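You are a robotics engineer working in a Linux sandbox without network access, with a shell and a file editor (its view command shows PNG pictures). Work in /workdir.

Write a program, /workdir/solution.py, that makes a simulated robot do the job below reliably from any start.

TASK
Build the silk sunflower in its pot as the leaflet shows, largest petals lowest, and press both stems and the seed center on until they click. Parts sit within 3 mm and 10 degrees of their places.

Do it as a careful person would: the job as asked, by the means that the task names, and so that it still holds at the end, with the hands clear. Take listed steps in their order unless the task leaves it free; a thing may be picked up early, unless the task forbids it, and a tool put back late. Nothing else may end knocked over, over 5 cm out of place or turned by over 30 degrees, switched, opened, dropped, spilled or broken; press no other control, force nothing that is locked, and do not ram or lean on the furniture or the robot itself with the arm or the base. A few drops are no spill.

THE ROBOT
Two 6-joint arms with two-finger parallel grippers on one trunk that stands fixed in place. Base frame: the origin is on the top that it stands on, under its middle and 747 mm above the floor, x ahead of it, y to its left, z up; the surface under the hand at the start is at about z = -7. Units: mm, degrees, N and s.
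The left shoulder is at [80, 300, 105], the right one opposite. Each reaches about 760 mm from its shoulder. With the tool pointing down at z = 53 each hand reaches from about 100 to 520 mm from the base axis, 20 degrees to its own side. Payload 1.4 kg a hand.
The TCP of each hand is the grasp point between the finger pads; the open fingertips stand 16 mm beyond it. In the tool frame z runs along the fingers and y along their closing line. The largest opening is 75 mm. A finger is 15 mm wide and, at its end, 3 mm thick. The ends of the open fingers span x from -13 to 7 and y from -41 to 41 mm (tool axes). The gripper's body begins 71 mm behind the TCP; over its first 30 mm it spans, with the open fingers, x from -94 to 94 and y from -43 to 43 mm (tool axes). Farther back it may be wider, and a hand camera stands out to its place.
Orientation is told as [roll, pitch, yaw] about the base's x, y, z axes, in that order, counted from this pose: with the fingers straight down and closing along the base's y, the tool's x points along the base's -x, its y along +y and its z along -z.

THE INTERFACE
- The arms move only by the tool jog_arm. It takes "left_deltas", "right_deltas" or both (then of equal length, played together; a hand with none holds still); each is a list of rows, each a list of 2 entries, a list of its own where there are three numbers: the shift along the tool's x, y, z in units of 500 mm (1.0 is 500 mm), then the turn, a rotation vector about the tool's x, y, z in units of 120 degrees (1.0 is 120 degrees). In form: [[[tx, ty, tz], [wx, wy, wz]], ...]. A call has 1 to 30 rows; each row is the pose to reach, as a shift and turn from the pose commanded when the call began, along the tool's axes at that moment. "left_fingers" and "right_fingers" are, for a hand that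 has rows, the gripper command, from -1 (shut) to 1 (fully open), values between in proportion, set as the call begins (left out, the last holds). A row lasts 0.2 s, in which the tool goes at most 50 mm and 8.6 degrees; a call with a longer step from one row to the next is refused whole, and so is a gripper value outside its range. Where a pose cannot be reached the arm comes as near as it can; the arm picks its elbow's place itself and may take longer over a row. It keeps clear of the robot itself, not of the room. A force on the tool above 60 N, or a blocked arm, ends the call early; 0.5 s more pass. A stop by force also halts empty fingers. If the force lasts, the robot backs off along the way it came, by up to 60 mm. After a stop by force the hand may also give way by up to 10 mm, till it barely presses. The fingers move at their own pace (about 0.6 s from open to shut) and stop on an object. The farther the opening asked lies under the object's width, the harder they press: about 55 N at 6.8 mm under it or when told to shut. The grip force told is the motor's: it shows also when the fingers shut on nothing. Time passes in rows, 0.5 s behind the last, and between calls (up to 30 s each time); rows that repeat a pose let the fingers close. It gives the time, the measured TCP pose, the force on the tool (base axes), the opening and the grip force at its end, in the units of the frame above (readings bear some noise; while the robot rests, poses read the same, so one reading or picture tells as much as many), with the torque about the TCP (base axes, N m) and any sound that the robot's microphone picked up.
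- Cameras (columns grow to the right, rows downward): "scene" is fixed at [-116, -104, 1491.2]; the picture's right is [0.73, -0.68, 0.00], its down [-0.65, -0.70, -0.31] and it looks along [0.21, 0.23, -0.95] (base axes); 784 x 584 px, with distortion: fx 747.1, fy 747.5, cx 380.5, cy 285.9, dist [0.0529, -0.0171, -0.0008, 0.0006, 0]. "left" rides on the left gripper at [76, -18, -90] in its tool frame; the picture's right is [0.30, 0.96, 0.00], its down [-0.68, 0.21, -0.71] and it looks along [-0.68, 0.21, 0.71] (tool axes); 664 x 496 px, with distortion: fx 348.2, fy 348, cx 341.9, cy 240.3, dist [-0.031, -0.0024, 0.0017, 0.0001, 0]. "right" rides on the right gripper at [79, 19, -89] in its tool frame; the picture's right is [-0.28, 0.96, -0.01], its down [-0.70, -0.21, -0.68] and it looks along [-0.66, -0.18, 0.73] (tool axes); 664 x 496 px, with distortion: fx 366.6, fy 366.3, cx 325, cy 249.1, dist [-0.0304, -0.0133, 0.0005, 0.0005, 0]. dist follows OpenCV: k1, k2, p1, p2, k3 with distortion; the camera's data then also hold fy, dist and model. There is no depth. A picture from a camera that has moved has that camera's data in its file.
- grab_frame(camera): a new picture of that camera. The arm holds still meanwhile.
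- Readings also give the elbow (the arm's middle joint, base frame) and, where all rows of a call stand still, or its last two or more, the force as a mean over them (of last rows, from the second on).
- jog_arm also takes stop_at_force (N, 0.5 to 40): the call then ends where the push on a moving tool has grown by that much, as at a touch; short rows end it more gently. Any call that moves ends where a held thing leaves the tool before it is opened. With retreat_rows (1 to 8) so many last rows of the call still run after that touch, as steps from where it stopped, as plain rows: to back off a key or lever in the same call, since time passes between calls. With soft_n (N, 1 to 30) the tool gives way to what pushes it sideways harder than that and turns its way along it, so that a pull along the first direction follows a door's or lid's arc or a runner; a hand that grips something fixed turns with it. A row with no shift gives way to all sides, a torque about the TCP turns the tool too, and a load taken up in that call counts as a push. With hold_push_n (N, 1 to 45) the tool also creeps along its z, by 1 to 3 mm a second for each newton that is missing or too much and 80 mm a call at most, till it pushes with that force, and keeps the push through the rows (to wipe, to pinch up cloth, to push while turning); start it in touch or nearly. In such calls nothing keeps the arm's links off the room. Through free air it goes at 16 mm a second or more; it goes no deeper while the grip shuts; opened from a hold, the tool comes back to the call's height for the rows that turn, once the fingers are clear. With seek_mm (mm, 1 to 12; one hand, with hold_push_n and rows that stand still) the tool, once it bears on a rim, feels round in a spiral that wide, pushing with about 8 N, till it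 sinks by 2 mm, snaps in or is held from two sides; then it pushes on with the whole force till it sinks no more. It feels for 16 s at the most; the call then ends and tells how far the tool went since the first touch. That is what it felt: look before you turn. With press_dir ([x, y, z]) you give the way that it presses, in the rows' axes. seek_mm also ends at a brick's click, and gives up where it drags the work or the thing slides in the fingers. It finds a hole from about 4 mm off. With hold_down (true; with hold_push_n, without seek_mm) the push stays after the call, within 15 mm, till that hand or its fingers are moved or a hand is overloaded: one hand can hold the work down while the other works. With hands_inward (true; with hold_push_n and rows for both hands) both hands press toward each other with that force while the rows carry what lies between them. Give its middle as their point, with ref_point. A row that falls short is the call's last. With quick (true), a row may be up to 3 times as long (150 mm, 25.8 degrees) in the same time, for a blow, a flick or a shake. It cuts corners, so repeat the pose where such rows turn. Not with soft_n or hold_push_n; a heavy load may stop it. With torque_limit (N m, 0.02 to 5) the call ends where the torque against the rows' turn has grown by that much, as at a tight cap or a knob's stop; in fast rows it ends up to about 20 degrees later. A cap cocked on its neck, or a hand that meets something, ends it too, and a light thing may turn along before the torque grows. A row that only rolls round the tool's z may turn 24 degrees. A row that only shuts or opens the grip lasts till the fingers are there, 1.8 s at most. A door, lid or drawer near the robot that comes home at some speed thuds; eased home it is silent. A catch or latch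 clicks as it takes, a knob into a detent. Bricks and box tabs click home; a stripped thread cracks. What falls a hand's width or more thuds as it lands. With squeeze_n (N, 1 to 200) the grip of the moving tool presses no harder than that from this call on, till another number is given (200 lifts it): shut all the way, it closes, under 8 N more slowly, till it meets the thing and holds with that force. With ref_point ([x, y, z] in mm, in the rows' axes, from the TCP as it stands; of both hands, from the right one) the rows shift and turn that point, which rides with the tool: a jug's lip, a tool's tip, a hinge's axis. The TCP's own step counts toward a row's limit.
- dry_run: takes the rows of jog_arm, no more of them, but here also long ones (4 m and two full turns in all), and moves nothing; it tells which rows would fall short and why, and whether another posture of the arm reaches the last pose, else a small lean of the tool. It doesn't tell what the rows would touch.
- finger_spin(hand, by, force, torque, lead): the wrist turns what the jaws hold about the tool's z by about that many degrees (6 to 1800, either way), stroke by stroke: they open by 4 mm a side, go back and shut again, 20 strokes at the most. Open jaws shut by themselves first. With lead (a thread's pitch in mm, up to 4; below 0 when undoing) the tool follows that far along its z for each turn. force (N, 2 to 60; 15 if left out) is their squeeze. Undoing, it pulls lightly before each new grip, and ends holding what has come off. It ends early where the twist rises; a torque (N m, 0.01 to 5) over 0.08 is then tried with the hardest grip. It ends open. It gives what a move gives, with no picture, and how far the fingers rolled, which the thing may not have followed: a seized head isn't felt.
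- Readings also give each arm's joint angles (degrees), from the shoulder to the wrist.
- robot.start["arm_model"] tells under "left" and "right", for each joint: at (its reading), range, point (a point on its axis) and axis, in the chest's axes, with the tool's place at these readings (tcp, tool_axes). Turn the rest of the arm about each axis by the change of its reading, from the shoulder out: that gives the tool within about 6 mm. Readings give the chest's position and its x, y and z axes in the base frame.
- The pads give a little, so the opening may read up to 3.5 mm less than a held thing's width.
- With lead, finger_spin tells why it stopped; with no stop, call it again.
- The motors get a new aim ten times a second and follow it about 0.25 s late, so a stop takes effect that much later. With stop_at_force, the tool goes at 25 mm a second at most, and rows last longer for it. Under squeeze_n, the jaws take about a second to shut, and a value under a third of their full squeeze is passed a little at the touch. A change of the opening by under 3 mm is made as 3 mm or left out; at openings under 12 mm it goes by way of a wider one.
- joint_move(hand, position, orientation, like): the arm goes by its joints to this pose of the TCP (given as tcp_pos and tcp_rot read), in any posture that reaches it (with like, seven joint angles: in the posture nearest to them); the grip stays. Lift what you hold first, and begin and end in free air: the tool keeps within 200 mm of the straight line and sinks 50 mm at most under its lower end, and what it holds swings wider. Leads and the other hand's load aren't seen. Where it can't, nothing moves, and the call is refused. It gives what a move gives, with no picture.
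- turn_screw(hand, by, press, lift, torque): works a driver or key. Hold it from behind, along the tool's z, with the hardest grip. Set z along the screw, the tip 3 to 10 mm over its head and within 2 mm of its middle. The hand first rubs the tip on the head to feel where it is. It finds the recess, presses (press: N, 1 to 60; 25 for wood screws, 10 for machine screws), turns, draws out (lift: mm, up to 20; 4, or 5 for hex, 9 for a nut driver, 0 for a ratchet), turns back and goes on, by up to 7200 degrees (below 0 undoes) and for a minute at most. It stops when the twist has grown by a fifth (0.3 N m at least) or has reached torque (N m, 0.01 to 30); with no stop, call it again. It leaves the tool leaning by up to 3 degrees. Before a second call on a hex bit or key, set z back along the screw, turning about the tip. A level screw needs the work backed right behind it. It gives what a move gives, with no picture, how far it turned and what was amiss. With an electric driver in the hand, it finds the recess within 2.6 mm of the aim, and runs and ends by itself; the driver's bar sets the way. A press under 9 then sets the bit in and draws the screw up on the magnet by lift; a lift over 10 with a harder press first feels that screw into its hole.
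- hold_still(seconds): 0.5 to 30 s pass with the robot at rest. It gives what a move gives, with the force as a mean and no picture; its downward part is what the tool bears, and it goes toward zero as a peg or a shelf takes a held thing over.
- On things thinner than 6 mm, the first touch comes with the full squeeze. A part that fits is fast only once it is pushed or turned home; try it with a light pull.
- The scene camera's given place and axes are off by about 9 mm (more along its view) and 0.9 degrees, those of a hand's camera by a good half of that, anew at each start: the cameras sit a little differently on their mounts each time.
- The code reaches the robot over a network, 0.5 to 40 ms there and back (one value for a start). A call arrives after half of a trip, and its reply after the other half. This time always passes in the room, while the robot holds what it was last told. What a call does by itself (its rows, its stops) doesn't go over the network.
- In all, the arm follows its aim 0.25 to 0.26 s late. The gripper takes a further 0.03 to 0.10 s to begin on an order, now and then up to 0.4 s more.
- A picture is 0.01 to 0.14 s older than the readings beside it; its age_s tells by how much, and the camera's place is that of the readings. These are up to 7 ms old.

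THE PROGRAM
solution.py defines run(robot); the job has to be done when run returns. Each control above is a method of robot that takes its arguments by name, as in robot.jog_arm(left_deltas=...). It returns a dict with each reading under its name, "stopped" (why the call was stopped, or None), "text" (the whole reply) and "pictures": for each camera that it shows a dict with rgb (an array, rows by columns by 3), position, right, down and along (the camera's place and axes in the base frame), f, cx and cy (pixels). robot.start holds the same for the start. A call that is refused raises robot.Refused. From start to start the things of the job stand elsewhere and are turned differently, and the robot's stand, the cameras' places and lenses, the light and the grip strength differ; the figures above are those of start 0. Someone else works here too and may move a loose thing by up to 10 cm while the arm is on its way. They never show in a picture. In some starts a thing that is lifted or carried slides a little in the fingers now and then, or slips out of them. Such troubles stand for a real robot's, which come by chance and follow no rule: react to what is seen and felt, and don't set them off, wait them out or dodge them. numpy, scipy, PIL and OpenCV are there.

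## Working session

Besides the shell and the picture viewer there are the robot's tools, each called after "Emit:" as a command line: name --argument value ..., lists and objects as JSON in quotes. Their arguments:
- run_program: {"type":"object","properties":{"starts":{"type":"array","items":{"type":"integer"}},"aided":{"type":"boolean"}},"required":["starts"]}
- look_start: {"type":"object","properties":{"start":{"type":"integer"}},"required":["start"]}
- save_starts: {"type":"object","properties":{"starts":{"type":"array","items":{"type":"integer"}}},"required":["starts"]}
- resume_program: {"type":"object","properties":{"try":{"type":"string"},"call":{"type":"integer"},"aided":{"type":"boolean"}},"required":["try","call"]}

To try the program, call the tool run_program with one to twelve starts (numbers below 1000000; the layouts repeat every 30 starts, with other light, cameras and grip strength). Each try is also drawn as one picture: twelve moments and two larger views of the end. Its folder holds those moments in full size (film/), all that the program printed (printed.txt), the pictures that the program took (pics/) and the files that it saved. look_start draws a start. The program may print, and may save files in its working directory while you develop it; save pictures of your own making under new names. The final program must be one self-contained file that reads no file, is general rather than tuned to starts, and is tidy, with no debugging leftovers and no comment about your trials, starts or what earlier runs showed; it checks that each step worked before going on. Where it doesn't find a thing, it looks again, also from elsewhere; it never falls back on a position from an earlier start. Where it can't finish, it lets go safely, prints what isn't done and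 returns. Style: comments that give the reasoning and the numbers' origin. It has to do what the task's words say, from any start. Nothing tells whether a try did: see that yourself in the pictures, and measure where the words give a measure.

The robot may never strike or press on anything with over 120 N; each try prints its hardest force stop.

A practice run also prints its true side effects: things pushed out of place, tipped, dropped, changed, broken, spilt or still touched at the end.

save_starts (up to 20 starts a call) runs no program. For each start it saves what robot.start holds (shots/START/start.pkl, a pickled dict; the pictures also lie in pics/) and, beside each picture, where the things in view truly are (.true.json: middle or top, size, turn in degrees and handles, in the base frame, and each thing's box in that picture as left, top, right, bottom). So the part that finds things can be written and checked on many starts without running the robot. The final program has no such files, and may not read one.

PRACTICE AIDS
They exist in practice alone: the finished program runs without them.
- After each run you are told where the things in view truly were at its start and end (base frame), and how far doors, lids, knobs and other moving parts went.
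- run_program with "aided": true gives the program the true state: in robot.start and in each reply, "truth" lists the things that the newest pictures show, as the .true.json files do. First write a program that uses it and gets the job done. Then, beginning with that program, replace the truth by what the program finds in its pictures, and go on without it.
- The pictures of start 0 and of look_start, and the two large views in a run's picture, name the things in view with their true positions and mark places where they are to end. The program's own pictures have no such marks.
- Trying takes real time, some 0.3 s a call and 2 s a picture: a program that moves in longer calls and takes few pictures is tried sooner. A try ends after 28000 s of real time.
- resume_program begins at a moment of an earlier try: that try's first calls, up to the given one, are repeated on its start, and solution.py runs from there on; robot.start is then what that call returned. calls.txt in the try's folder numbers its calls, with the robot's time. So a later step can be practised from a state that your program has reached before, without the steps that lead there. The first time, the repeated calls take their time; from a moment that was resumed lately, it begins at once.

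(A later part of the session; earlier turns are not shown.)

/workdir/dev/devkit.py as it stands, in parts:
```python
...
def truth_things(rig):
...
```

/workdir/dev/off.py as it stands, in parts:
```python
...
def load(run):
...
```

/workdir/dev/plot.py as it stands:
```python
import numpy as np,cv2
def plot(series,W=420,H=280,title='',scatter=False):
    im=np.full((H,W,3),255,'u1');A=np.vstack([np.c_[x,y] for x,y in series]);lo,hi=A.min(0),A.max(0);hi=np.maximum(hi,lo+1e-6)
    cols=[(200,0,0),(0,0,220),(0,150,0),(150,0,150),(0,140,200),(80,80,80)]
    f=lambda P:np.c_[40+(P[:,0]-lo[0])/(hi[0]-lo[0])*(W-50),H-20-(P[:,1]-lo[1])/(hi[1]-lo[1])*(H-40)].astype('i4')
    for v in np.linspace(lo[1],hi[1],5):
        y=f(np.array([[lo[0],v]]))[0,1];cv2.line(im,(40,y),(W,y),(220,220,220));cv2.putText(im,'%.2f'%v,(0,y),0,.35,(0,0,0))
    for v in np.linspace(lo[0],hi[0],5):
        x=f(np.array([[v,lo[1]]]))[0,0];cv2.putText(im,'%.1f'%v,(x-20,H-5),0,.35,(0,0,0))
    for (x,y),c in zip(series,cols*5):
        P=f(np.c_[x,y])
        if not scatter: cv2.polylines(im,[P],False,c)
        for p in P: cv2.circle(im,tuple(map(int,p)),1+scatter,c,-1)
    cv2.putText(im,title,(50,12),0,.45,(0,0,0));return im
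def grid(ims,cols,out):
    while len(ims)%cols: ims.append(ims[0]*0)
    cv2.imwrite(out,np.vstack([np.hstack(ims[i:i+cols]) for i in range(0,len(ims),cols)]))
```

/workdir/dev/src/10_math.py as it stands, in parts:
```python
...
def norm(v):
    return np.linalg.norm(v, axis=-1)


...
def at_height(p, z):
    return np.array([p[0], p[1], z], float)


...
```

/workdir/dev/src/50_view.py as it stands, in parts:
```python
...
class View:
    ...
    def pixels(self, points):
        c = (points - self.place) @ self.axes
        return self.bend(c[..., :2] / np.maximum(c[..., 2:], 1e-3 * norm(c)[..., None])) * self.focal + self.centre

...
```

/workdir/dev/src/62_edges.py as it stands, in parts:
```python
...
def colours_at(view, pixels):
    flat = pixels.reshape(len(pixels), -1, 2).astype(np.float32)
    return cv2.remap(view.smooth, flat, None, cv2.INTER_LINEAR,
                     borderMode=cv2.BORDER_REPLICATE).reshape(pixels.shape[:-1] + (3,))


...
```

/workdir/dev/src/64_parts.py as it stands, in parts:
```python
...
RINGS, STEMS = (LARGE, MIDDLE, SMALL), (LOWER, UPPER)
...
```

```bash
cd /workdir && cat dev/devkit.py dev/e6.py dev/e7.py dev/off.py dev/feas.py; ls runs; tar czf bak/src_$(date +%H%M).tgz dev
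```

```text
import pickle, json, time, os, traceback
DEBUG = {}
class Tap:
    """records every call"""
    def __init__(s, robot): s.r=robot; s.start=robot.start; s.Refused=robot.Refused; s.n=0; s.tag=''; s.log=[('start',{},robot.start,'')]; s.truth={}
    def __getattr__(s, name):
        f=getattr(s.r,name)
        def call(**kw):
            rep=f(**kw); s.n+=1; s.log.append((name,kw,{k:v for k,v in rep.items() if k!='pictures'},s.tag))
            extra=[l for l in rep['text'].split('\n') if name=='jog_arm' and not l.startswith(('t:','left_','right_','chest','left joints','right joints'))]
            if extra: print('   [%d]'%s.n,extra)
            return rep
        return call
KK={'planter':'POT','lower':'LOWER','upper':'UPPER','bow':'BOW','silk leaf':'LEAF','calyx':'CALYX','large':'LARGE','middle':'MIDDLE','small':'SMALL','seed':'SEED'}
def truth_refind(rig,th,shift):
    for a in rig.arms: rig.use(a)
    T=rig.robot.grab_frame(camera='scene')['truth'];k=th.kind;s=rig.scale;c=[]
    for t in T:
        if any(n in t['name'] and globals()[v] is k for n,v in KK.items()):
            R=turn([0,0,t['yaw']]);c.append((at_height(t['centre'],th.p[2])-(40*s*R[:,0] if k is LEAF else -15.5*s*R[:,1] if k is BOW else 0)+shift*[1,1,0],R))
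    th.p,th.R=min(c,key=lambda x:norm(x[0]-th.p))
def truth_things(rig):
    T=rig.robot.start['truth']; pot=[t for t in T if 'planter' in t['name']][0];rig.table=pot['foot_top_z'][0]+2;s=pot['size'][0]/100
    K={'planter':POT,'lower':LOWER,'upper':UPPER,'bow':BOW,'silk leaf':LEAF,'calyx':CALYX,'large':LARGE,'middle':MIDDLE,'small':SMALL,'seed':SEED}
    for t in T:
        c=np.array(t['centre']);sz=np.array(t['size']);R=turn([0,0,t['yaw']])
        if t['name']=='leaflet':
            rig.fixed['leaflet']=Box(c-R[:,1]*32,R@turn([-27,0,0]),[sz[0]/2+15,20,sz[2]*.57]);rig.fixed['back']=Box(c+R[:,1]*32,R@turn([27,0,0]),[sz[0]/2+15,20,sz[2]*.57])
        elif t['name']=='stem block': rig.fixed['block']=Box(c+2*UP,R,sz/2+[3,3,0])
        for n,k in K.items():
            if n in t['name']:
                p=at_height(c,rig.table+k.tall*s)-(40*s*R[:,0] if k is LEAF else -15.5*s*R[:,1] if k is BOW else 0)
                (rig.flower if k is POT else rig.loose).append(Thing(k,p,R,s))
def overlay(v,model,f,half=None,k=3,size=240,centre=None):
    R=f.R*f.scale;c=v.pixels(f.p if centre is None else centre);half=half or size/k/2;k=size/half/2
    M=np.array([[-k,0,size/2+k*c[0]],[0,-k,size/2+k*c[1]]]) if v.arm else np.array([[k,0,size/2-k*c[0]],[0,k,size/2-k*c[1]]])
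    im=cv2.warpAffine(np.ascontiguousarray(v.rgb[...,::-1]),M,(size,size),flags=cv2.INTER_CUBIC);im=(255*(im/255.)**.8).astype('u1')
    for e in model.edges(np.linalg.solve(R,v.place-f.p)):
        if not len(e.points): continue
        e=e.keep(v.shows(f.p+e.points@R.T))
        if not len(e.points): continue
        px,n=e.drawn(v,f.p,R);w,s=nearest_edges(v,px,n,e.tint,2.)
        for a,g in zip(px,s):
            a=M@np.r_[a,1];cv2.circle(im,(int(a[0]*16),int(a[1]*16)),10,(255,255,255) if g>.25 else (255,0,255),-1,shift=4)
    cv2.putText(im,' '.join('%.2f'%s for s in f.shares),(2,12),0,.4,(0,0,255))
    return im
def hook(robot):
    """log fits and views"""
    G=globals();fm=G['fit_model'];DEBUG.update(ims=[],views=[],fits=[])
    def fit(model,views,p,R,scale,spread,*a,**k):
        f=fm(model,views,p,R,scale,spread,*a,**k);v=views[-1];low=max(model.lowest,model.profile[-1,1]);big=max(model.profile[:,0].max()*1.5,-low*.65,20)
        im=overlay(v,model,f,half=big*v.zoom(f.p),centre=f.p+f.R[:,2]*low/2,size=200);cv2.putText(im,'%d:%d'%(len(DEBUG['ims']),robot.n),(2,196),0,.4,(0,0,255));DEBUG['ims'].append(im)
        DEBUG['fits'].append((robot.n,[x.index for x in views],p,R,scale,spread,a,k,model.profile,model.lowest))
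        print('      fit#%d [%d]'%(len(DEBUG['ims'])-1,robot.n),'shares',np.round(f.shares,2),'moved',(f.p-p).round(2),'turn',turn_of(R.T@f.R).round(1),'scale %.3f'%f.scale);return f
    G['fit_model']=fit;init=View.__init__
    def vinit(s,picture,arm=None):
        init(s,picture,arm);s.index=len(DEBUG['views']);cv2.imwrite('v%03d.png'%s.index,s.rgb[...,::-1]);DEBUG['views'].append(dict(picture={k:v for k,v in picture.items() if k!='rgb'},arm=arm and arm.name,play=arm and s.play,width=arm and s.width,call=robot.n,tag=robot.tag))
    View.__init__=vinit
def dump(robot,rig):
    pickle.dump(dict(log=robot.log,views=DEBUG['views'],fits=DEBUG['fits'],cal=[(a.offset,a.tilt,a.sag,a.mount) for a in rig.arms],specks=DEBUG.get('specks')),open('dump.pkl','wb'))
    ims=DEBUG['ims']
    for k in range(0,len(ims),48):
        x=ims[k:k+48];x+=[x[0]*0]*(-len(x)%8);cv2.imwrite('fits%d.jpg'%(k//48),np.vstack([np.hstack(x[i:i+8]) for i in range(0,len(x),8)]))
def run(robot):
    np.set_printoptions(suppress=True,precision=2,linewidth=200)
    robot=Tap(robot);hook(robot); rig=Rig(robot); truth_things(rig); rng=np.random.default_rng(2)
    try:
        for a in rig.arms:
            p,R=a.pose; a.line(p-40*level(a.heading(p))+50*UP,tool_axes(a.heading(p),10)); a.travel(a.rest)
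        views=[];C=np.array([570,-50,120.])
        for a in rig.arms:
            n=0;robot.tag='cal';rig.use(a)
            while n<16:
                p=np.array([rng.uniform(170,380),rng.uniform(-400,400),rng.uniform(150,320)])
                if a.side*p[1]<-120: continue
                y=bearing_of(C-p)+rng.uniform(-35,35)
                q,room=a.solve(p,tool_axes(y,rng.uniform(-5,50))@turn([rng.uniform(-20,20),0,rng.uniform(-30,30)]))
                if room<6 or a.gaps(q,a.hand())[0]<45: continue
                a.travel(q,margin=40); views.append(a.look()); n+=1
        DEBUG['specks']=calibrate(rig.arms,views); print(DEBUG['x'].round(2),np.median(DEBUG['err']));robot.tag=''
        pot=rig.flower[0];a=rig.use(min(rig.arms,key=lambda a:norm(a.foot-pot.p)));p0=pot.p.copy();measure(a,pot,3,.03);rig.scale=pot.scale;rig.table=pot.p[2]-POT.tall*rig.scale
        for t in rig.loose: t.p=t.p+pot.p-p0;t.scale=rig.scale
        rig.fixed['block'].middle+=pot.p-p0
        for kind,facing in ((LOWER,0),(BOW,-90),(LEAF,-80),(LEAF,90),(UPPER,0),(CALYX,0),(LARGE,0),(MIDDLE,0),(SMALL,0),(SEED,0)):
            for k in range(3):
                try: add(rig,[t for t in rig.loose if t.kind is kind][0],facing);break
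                except Missing as e: print(e);truth_refind(rig,e.thing,pot.p-p0)
        for a in rig.arms: rig.use(a)
    except Exception: traceback.print_exc(limit=-3)
    finally: dump(robot,rig)
def run(robot):
    np.set_printoptions(suppress=True,precision=2,linewidth=200)
    robot=Tap(robot);hook(robot); rig=Rig(robot)
    try:
        t=time.process_time();views,scenes=first_look(rig)
        DEBUG['specks']=calibrate(rig.arms,views); print(DEBUG['x'][:,12:14].round(2).ravel(),np.median(DEBUG['err']),time.process_time()-t)
    except Exception: traceback.print_exc(limit=-3)
    finally: dump(robot,rig)
"""offline helpers: load the sources and replay a log"""
import glob,sys,os,types
sys.path.insert(0,'/workdir/dev')
for f in ['/workdir/dev/devkit.py']+sorted(glob.glob('/workdir/dev/src/[1-8]*.py')): exec(compile(open(f).read(),f,'exec'))
from plot import plot,grid
np.set_printoptions(suppress=True,precision=2,linewidth=220)
def replay(run):
    log=pickle.load(open(run+'/log.pkl','rb'))
    rig=Rig(types.SimpleNamespace(start=log[0][2])); views=[]
    for k,(name,kw,rep,tag) in enumerate(log):
        if name=='grab_frame':
            c=kw['camera'];v=View(rep['pictures'][c],None if c=='scene' else rig.arms[list(SIDES).index(c)]);v.tag=tag;v.call=k;v.truth=rep.get('truth');views.append(v)
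            if c!='scene': v.fused=v.arm.reading.copy()
        elif 'left_tcp_pos' in rep:
            rig.note(rep)
            for a in rig.arms:
                if a.name+'_deltas' in kw:
                    p0,R0=a.command;poses=[(p0+R0@np.array(t)*500,R0@turn(np.array(w)*120)) for t,w in kw[a.name+'_deltas']]
                    J=inverse(a.side,*map(np.array,zip(*poses)))
                    for q in J: a.play=np.where(np.abs(J[-1]-q)>1.5,PLAY*np.sign(q-J[-1]),a.play)
                    p,R=poses[-1];p1,R1=forward(a.side,a.reading);a.command=p+.1*(p1-p),turn(.1*turn_of(R1@R.T))@R
    return rig,views,log

def cached(run):
    """replayed and calibrated old-format run"""
    f=run+'/cal.pkl';rig,V,log=replay(run)
    if os.path.exists(f): st=pickle.load(open(f,'rb'))
    else:
        pts=calibrate(rig.arms,[v for v in V if v.tag=='cal']);print(run,np.median(DEBUG['err']).round(3),DEBUG['x'][:,12:].ravel())
        st=[(a.offset,a.tilt,a.sag,a.mount) for a in rig.arms],pts;pickle.dump(st,open(f,'wb'))
    for a,x in zip(rig.arms,st[0]): a.offset,a.tilt,a.sag,a.mount=x
    for v in V:
        if v.arm: v.relocate()
    rig.specks=st[1]
    return rig,V,log[0][2]['truth']
RUNS=[os.path.dirname(f) for f in sorted(glob.glob('/workdir/runs/01[01]*/ba.pkl'))]

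def load(run):
    d=pickle.load(open(run+'/dump.pkl','rb'));rig=Rig(types.SimpleNamespace(start=d['log'][0][2]));V=[]
    for a,x in zip(rig.arms,d['cal']): a.offset,a.tilt,a.sag,a.mount=x
    for r in d['views']:
        a=r['arm'] and rig.arms[list(SIDES).index(r['arm'])]
        if a: a.play,a.width=r['play'],r['width']
        v=View(dict(r['picture'],rgb=cv2.imread(run+'/v%03d.png'%len(V))[...,::-1]),a);v.index=len(V);v.tag,v.call=r['tag'],r['call'];V.append(v)
    return rig,V,d

def track(run,first,last,spot=(0,0,10),step=1):
    """print the tool's way between two calls"""
    rig,V,d=load(run)
    for a in rig.arms: a.play=np.zeros(6)
    for k,(name,kw,rep,tag) in enumerate(d['log']):
        if 'left_tcp_pos' not in rep or k==0: continue
        rig.note(rep)
        for a in rig.arms:
            if a.name+'_deltas' in kw:
                p0,R0=a.command;t,w=kw[a.name+'_deltas'][-1];a.command=p0+R0@np.array(t)*500,R0@turn(np.array(w)*120)
                if len(kw[a.name+'_deltas'])>8:
                    (p,R),(p1,R1)=a.command,forward(a.side,a.reading);a.command=p+.1*(p1-p),turn(.1*turn_of(R1@R.T))@R
                if first<=k<=last and k%step==0: print(k,a.name[0],a.point(np.array(spot,float)).round(1),'lag',a.lag.round(1),'F',a.force,'w',a.width)
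exec(open('/workdir/dev/off.py').read())
def start_rig(k):
    st=pickle.load(open(f'shots/{k}/start.pkl','rb'));T={}
    for f in glob.glob(f'shots/{k}/pics/*.true.json'):
        j=json.load(open(f));j=j if isinstance(j,list) else j[[x for x in j if isinstance(j[x],list)][0]]
        for t in j: T[t['name'],tuple(t['centre'])]=t
    st['truth']=list(T.values());rig=Rig(types.SimpleNamespace(start=st));truth_things(rig);rig.scale=rig.flower[0].scale;return rig
if __name__=='__main__':
  for k in range(30):
    rig=start_rig(k);out=[]
    for kind,facing in ((LOWER,0),(BOW,-90),(LEAF,-80),(LEAF,90),(UPPER,0),(CALYX,0),(LARGE,0),(MIDDLE,0),(SMALL,0),(SEED,0)):
        th=[t for t in rig.loose if t.kind is kind];seat,depth=seat_of(rig,kind,facing)
        if th:
            th=th[0];pegs=[p for p in rig.flower if p.kind in STEMS]
            E=[(ease(a,th,lift_for(kind),[th]),ease(a,seat,depth+HOVER,pegs,kind in CLICK_DEPTH)) for a in rig.arms];P=[best_grip(kind,*e) for e in E];i=np.argmax([p[0] for p in P])
            out.append('%s%3.1f/%2d'%('LR'[i],P[i][0],P[i][1]) if P[i][0]>0 else 'x%3.0f,%2.0f'%(max(max(best_grip(kind,e[0],e[0])[0],-9) for e in E),max(max(best_grip(kind,e[1],e[1])[0],-9) for e in E)));rig.loose.remove(th)
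        else: out.append('   ?   ')
        rig.flower.append(seat)
    print('%2d'%k,rig.flower[0].p[:2],' '.join(out))
002_start1
004_start0
005_start0
006_start0
006_start13
007_start0
008_start0
009_start0
010_start0
010_start1
011_start12
011_start14
011_start25
011_start27
011_start5
011_start9
012_start0
013_start14
014_start14
015_start14
016_start1
017_start1
018_start1
018_start16
018_start7
019_start19
019_start2
019_start24
019_start26
019_start28
019_start3
019_start6
019_start8
```

```bash
cd /workdir && cat > dev/t.py <<'E'
exec(open('/workdir/dev/off.py').read())
ims=[]
for s in (2,3,19,28):
    rig,V,d=load(f'runs/019_start{s}')
    S=[v for v in V if v.arm is None]
    ims.append(np.hstack([v.rgb[...,::-1] for v in (S[0],S[1],S[3])]))
cv2.imwrite('viz/a.jpg',cv2.resize(np.vstack(ims),None,fx=.8,fy=.8,interpolation=cv2.INTER_AREA))
E
python3 dev/t.py; python3 -c "
import json;print(json.dumps(json.load(open('/workdir/shots/0/pics/'+[f for f in __import__('os').listdir('/workdir/shots/0/pics') if 'scene' in f and 'true' in f][0])))[:2500])"
```

```text
{"time_s": 0.0, "things": [{"name": "weighted cream planter", "centre": [311.0, 184.0, 25.0], "size": [97.0, 97.0, 65.0], "yaw": 102.0, "tilt": 0, "foot_top_z": [-7.0, 58.0], "box": [413, 254, 461, 303]}, {"name": "red bow collar", "centre": [172.0, 135.0, 0.0], "size": [84.0, 52.0, 15.0], "yaw": 174.0, "tilt": 0, "foot_top_z": [-7.0, 7.0], "box": [385, 329, 426, 367]}, {"name": "silk leaf", "centre": [395.0, 7.0, 0.0], "size": [100.0, 53.0, 15.0], "yaw": 168.0, "tilt": 0, "foot_top_z": [-7.0, 7.0], "box": [503, 303, 546, 333]}, {"name": "silk leaf", "centre": [254.0, -167.0, 0.0], "size": [100.0, 53.0, 15.0], "yaw": 46.0, "tilt": 0, "foot_top_z": [-7.0, 7.0], "box": [525, 404, 553, 455]}, {"name": "green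 calyx", "centre": [607.0, 273.0, -3.0], "size": [82.0, 78.0, 9.0], "yaw": -117.0, "tilt": 0, "foot_top_z": [-9.0, 2.0], "box": [486, 155, 523, 188]}, {"name": "large petal ring", "centre": [272.0, 389.0, -2.0], "size": [142.0, 136.0, 18.0], "yaw": -112.0, "tilt": 0, "foot_top_z": [-9.0, 5.0], "box": [348, 200, 390, 264]}, {"name": "middle petal ring", "centre": [49.0, 658.0, -1.0], "size": [121.0, 115.0, 13.0], "yaw": -124.0, "tilt": 0, "foot_top_z": [-8.0, 6.0], "box": [166, 186, 225, 238]}, {"name": "small petal ring", "centre": [460.0, 552.0, -3.0], "size": [96.0, 91.0, 11.0], "yaw": 92.0, "tilt": 0, "foot_top_z": [-9.0, 4.0], "box": [347, 110, 390, 148]}, {"name": "long lower stem", "centre": [281.0, 74.0, 45.0], "size": [17.0, 17.0, 93.0], "yaw": -127.0, "tilt": 0, "foot_top_z": [-2.0, 91.0], "box": [459, 318, 469, 333]}, {"name": "thick upper stem", "centre": [345.0, 87.0, 42.0], "size": [15.0, 15.0, 88.0], "yaw": 120.0, "tilt": 0, "foot_top_z": [-2.0, 86.0], "box": [477, 293, 487, 307]}, {"name": "brown seed center", "centre": [385.0, -263.0, 2.0], "size": [48.0, 48.0, 19.0], "yaw": -175.0, "tilt": 0, "foot_top_z": [-7.0, 12.0], "box": [608, 406, 634, 432]}, {"name": "stem block", "centre": [313.0, 81.0, 9.0], "size": [56.0, 121.0, 33.0], "yaw": -79.0, "tilt": 0, "foot_top_z": [-7.0, 26.0], "box": [443, 286, 500, 351]}, {"name": "leaflet", "centre": [601.0, -70.0, 119.0], "size": [401.0, 184.0, 253.0], "yaw": -81.0, "tilt": 0, "foot_top_z": [-7.0, 246.0], "box": [515, 151, 780, 363]}]}
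```

View /workdir/viz/a.jpg

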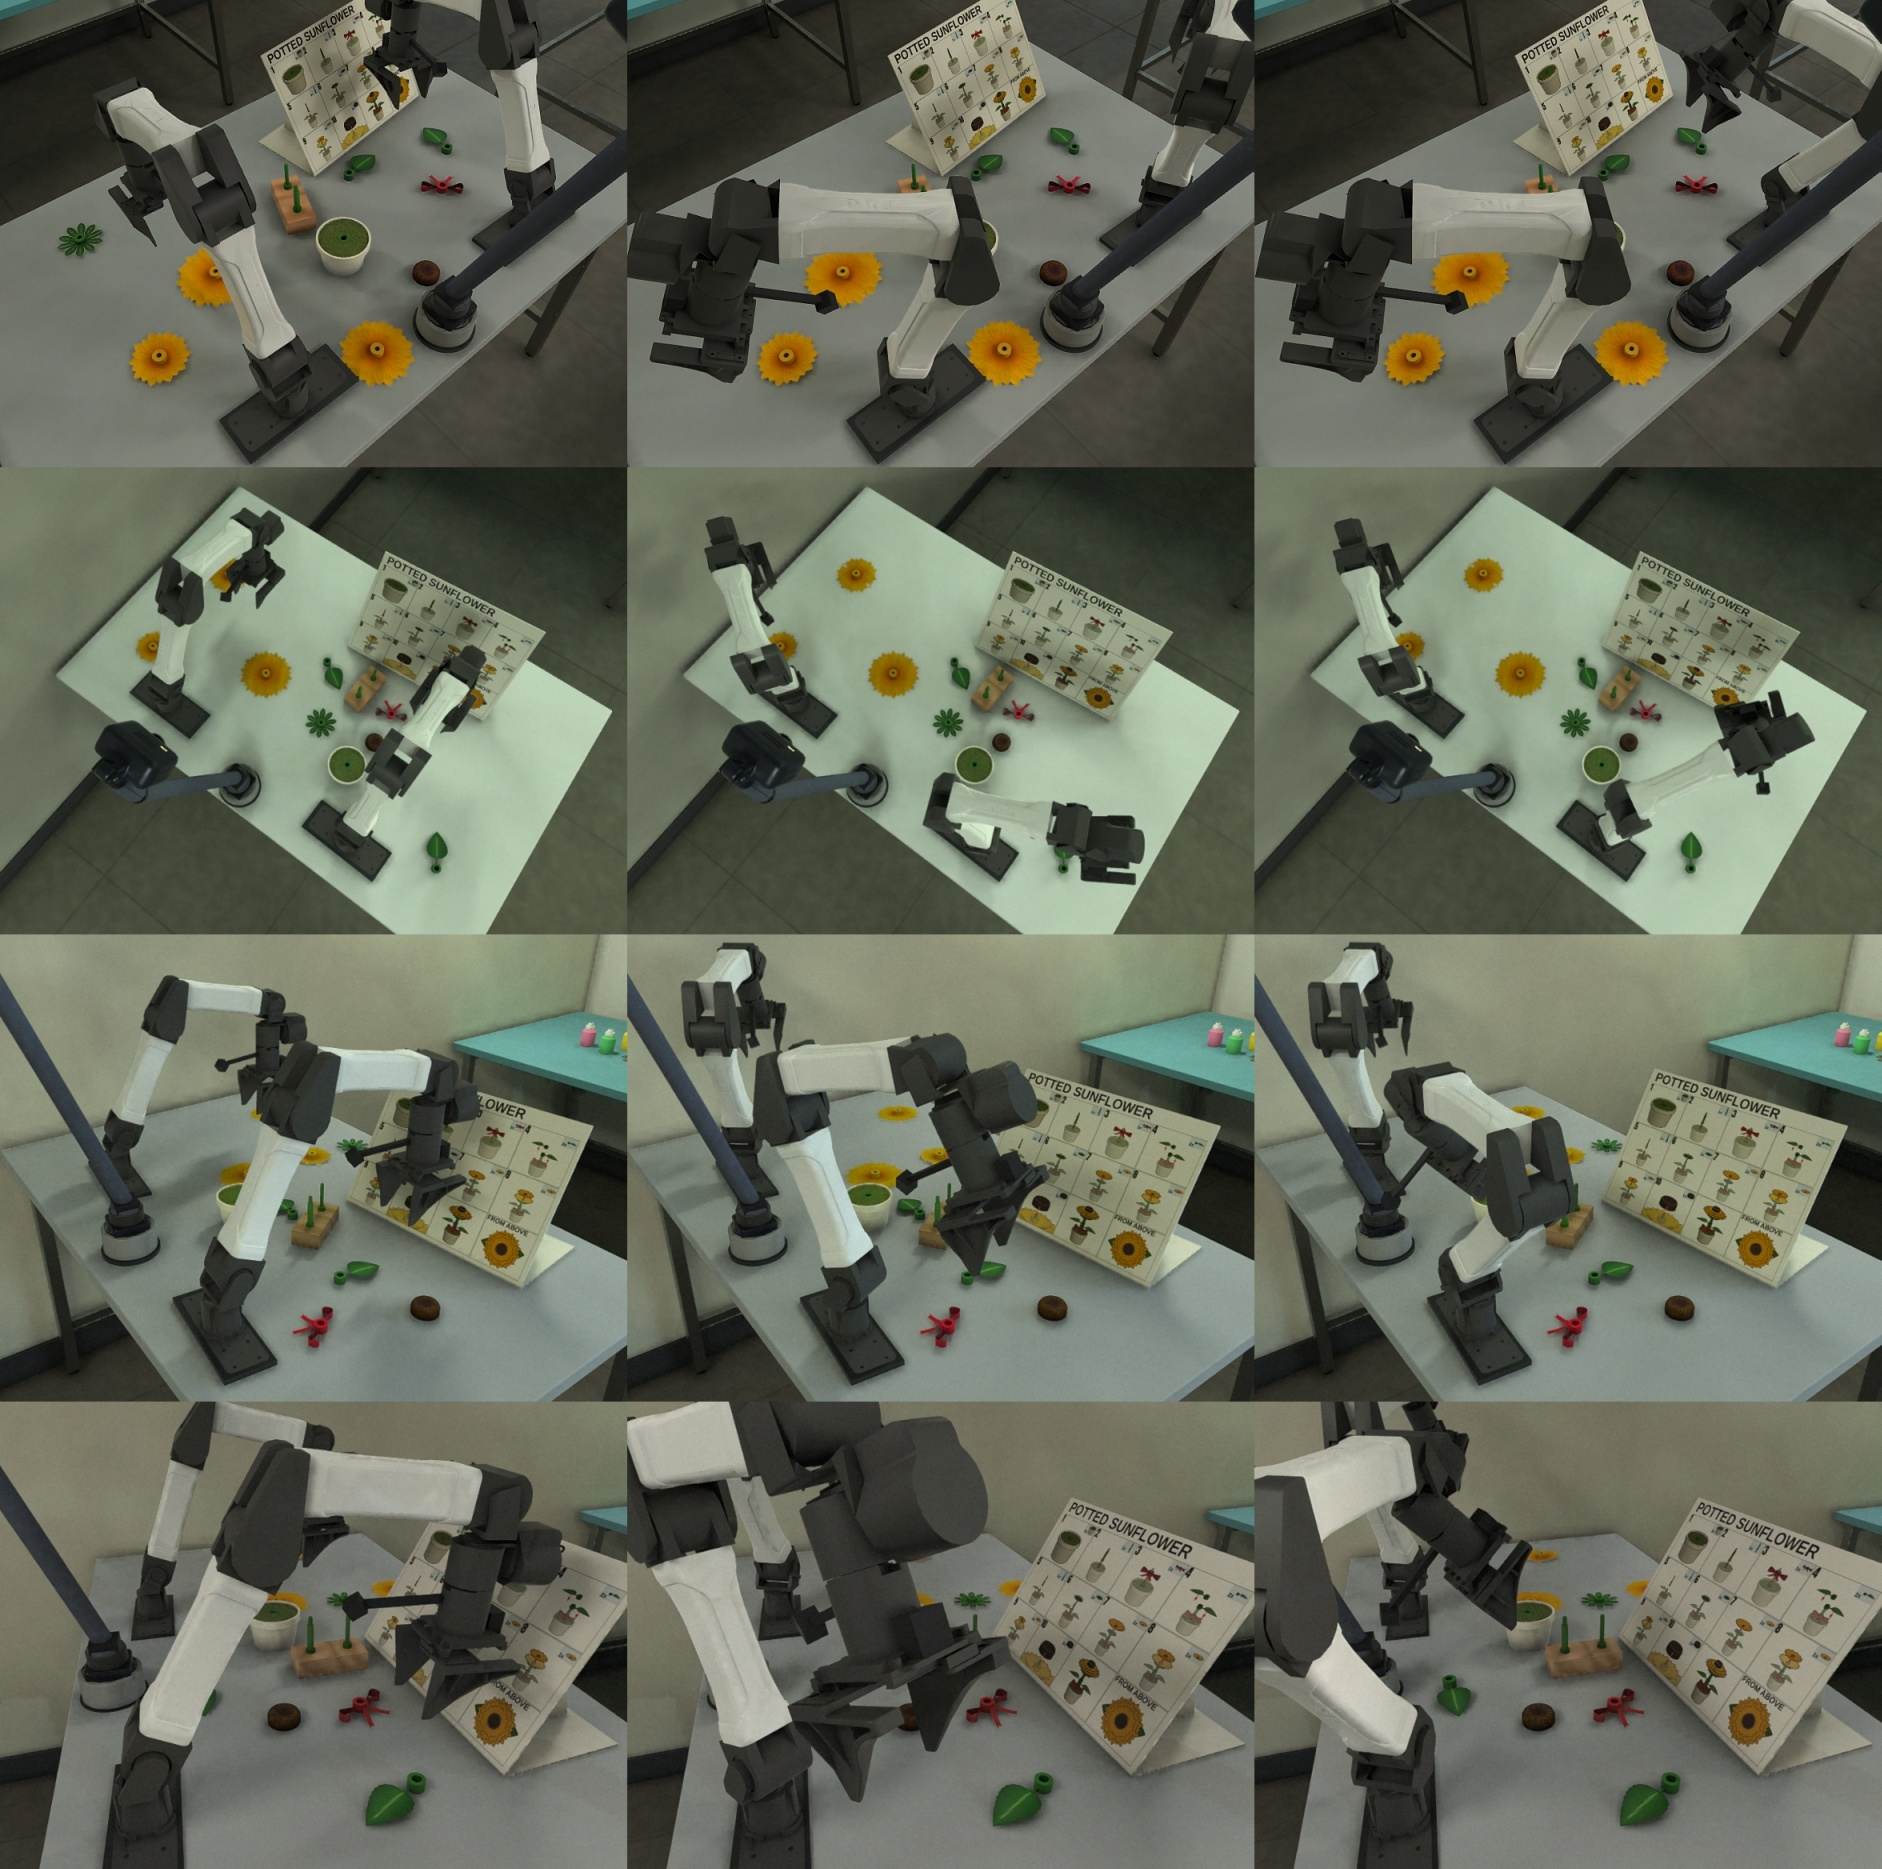

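```bash
cd /workdir && cat > dev/t.py <<'E'
exec(open('/workdir/dev/off.py').read())
rig,V,d=load('runs/018_start16')
truth_things(rig)
ims=[]
g=np.arange(-100,100,.5);G=np.stack([*np.meshgrid(g,-g),np.zeros((400,400))],-1)
done=set()
for th in rig.loose:
    if th.kind in STEMS: continue
    # first fit at this thing with two views
    for n,vi,p,R,scale,spread,a,k,prof,low in d['fits']:
        if len(vi)==2 and norm(p-th.p)<25:
            v=V[vi[1]];P=at_height(p,p[2]-7)+G@th.R.T*scale
            im=colours_at(v,v.pixels(P))[...,::-1].astype('u1').copy()
            for t in range(0,400,40): im[t,::4]=255;im[::4,t]=255
            cv2.putText(im,th.kind.name,(3,14),0,.5,(0,0,255));ims.append(im);break
ims+=[ims[0]*0]*(-len(ims)%4)
cv2.imwrite('viz/a.jpg',np.vstack([np.hstack(ims[i:i+4]) for i in range(0,len(ims),4)]))
E
python3 dev/t.py; grep -v "fit#" runs/018_start16/printed.txt | cut -c1-220 | tail -75
```

```text
   press 40.0 [-1.7  0.8 37.1] [270.2 143.8  24.9] 0
   pressed [-0.4 -0.9 -2.4]
   sits [-0.8  0.4  0. ] lean 0.3 facing -0
bow right score 7.1 lean 25 3.9999537611413984 80.0
   peg moved [-0.19 -1.22 -0.87]
   entered [0. 0. 0.] [-0.3 -0.  -6.7] 210
   entered [0. 0. 0.] [ 0.  -0.4 -4.6] 219
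   down False [1.7 2.4 0.2] [2.5 3.5 7.9] clicks 1
   sits [ 2.   3.2 -0. ] lean 0.4 facing 1
leaf right score 7.0 lean 25 4.999975988778772 80.0
   peg moved [0.81 3.18 0.2 ]
   entered [0. 0. 0.] [-0.   0.  -5.8] 296
   entered [0. 0. 0.] [ 0.6  0.4 -5.2] 305
   down False [ 0.8  1.3 -0.1] [1.9 3.1 6. ] clicks 1
   sits [1.2 1.  1.2] lean 4.3 facing 2
leaf left score 4.8 lean 30 -18.000349239166212 -100.0
   peg moved [1.72 2.75 0.46]
   entered [0. 0. 0.] [-0.7  0.1 -5.7] 374
   entered [0. 0. 0.] [-1.3  0.2 -6.9] 384
   down False [ 1.3 -2.3 -0.9] [-0.2 -0.2 11.2] clicks 1
   sits [ 1.3 -2.3  0.5] lean 6.9 facing -6
upper stem left score 7.6 lean 20 -63.00009743911846 -40.0
   peg moved [ 2.06 -3.15  0.26]
   entered [0. 0. 0.] [-0.1  0.6 -5.1] 462
   [476] ['heard: snap']
   down False [ 2.2 -2.  -1. ] [ 2.3 -1.3  9.1] clicks 2
   press 4.0 [ 1.  -0.7  5.9] [279.2 140.7 114.1] 0
   press 7.0 [-0.2 -0.2  8.2] [279.  140.9 113.9] 0
   press 10.0 [ 1.3  0.  10. ] [279.1 141.1 113.7] 0
   press 13.0 [ 0.6 -0.6 15.7] [279.3 141.6 113.2] 0
   press 16.0 [ 0.3 -0.4 19. ] [278.8 142.  113.2] 0
   press 19.0 [ 1.3 -1.  20.2] [277.9 142.8 110.7] 0
   press 22.0 [ 0.4 -0.5 21.8] [277.2 144.  108.7] 0
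   press 25.0 [ 0.   1.3 28.6] [277.1 144.2 108.4] 0
   press 28.0 [-0.3 -0.5 28.8] [277.2 144.4 107.9] 0
   press 31.0 [-1.3 -0.9 30. ] [277.1 144.5 107.7] 0
   press 34.0 [-0.6  0.1 34. ] [277.2 144.7 107.5] 0
   press 37.0 [-1.9  1.  36. ] [277.2 145.  107.3] 0
   press 40.0 [-0.8 -0.2 39. ] [277.2 145.1 107.2] 0
   pressed [ 2.9 -2.3 -0.9]
   sits [ 3.7  0.2 -0.9] lean 0.5 facing 120
calyx left score 0.8 lean 45 31.000008205328044 -40.0
   peg moved [-1.72 -0.17  0.45]
   entered [0. 0. 0.] [ 0.5 -0.3 -4.7] 541
   down False [ 2.2 -1.7 -0. ] [ 1.8 -0.4  5. ] clicks 2
   sits [ 0.7 -1.6  1.1] lean 0.7 facing 180
large petal ring left score 6.4 lean 30 43.00025958973248 -40.0
   peg moved [ 1.45 -0.89 -0.33]
   entered [0. 0. 0.] [ 0.2 -0.1 -4.6] 616
   down False [ 1.9 -1.3 -1. ] [0.6 0.  6.6] clicks 2
   sits [ 1.1 -2.  -0.6] lean 2.0 facing -180
middle petal ring left score 6.5 lean 30 104.99953631439143 -40.0
   peg moved [ 0.75 -0.64  0.5 ]
   entered [0. 0. 0.] [ 0.2 -0.5 -4.7] 687
   down False [ 1.8 -1.4  3.3] [ 0.5 -1.4  7.1] clicks 2
   sits [ 1.8 -1.6  1.1] lean 1.4 facing -120
small petal ring left score 4.1 lean 40 45.999975506113685 -40.0
   peg moved [ 0.6  -0.54 -0.14]
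   entered [0. 0. 0.] [-0.1  0.2 -5. ] 754
   down False [ 1.7 -1.1 -1.1] [ 0.5 -2.3  5.5] clicks 2
   sits [ 2.8 -2.1 -0.6] lean 2.7 facing -170
seed center left score 6.5 lean 30 -10.000090039892456 -40.0
   peg moved [ 2.36 -1.44 -0.11]
   entered [0. 0. 0.] [-0.9 -0.6 -4.6] 832
   down False [ 1.8 -1.1 -1.7] [ 0.  -2.5  6.9] clicks 2
   press 4.0 [ 0.4 -1.6  4.7] [286.1 138.4 193.1] 0
   press 7.0 [-1.5 -0.1  4.1] [285.6 138.8 191.5] 0
   press 10.0 [-0.4 -2.  10. ] [285.6 139.3 191. ] 0
   press 13.0 [ 0.4 -0.4 11.7] [285.4 140.5 189.5] 0
   press 16.0 [ 1.1 -1.8 14.3] [285.6 140.7 187.3] 0
   press 19.0 [-0.8  1.3 17.5] [286.  141.3 186.3] 0
   [865] ['heard: snap']
   press 22.0 [ 0.  -3.  21.4] [285.2 142.  183.7] 1
   pressed [ 3.1 -0.8 -4. ]
   sits [ 2.6 -1.4 -3.7] lean 0.8 facing -120
```

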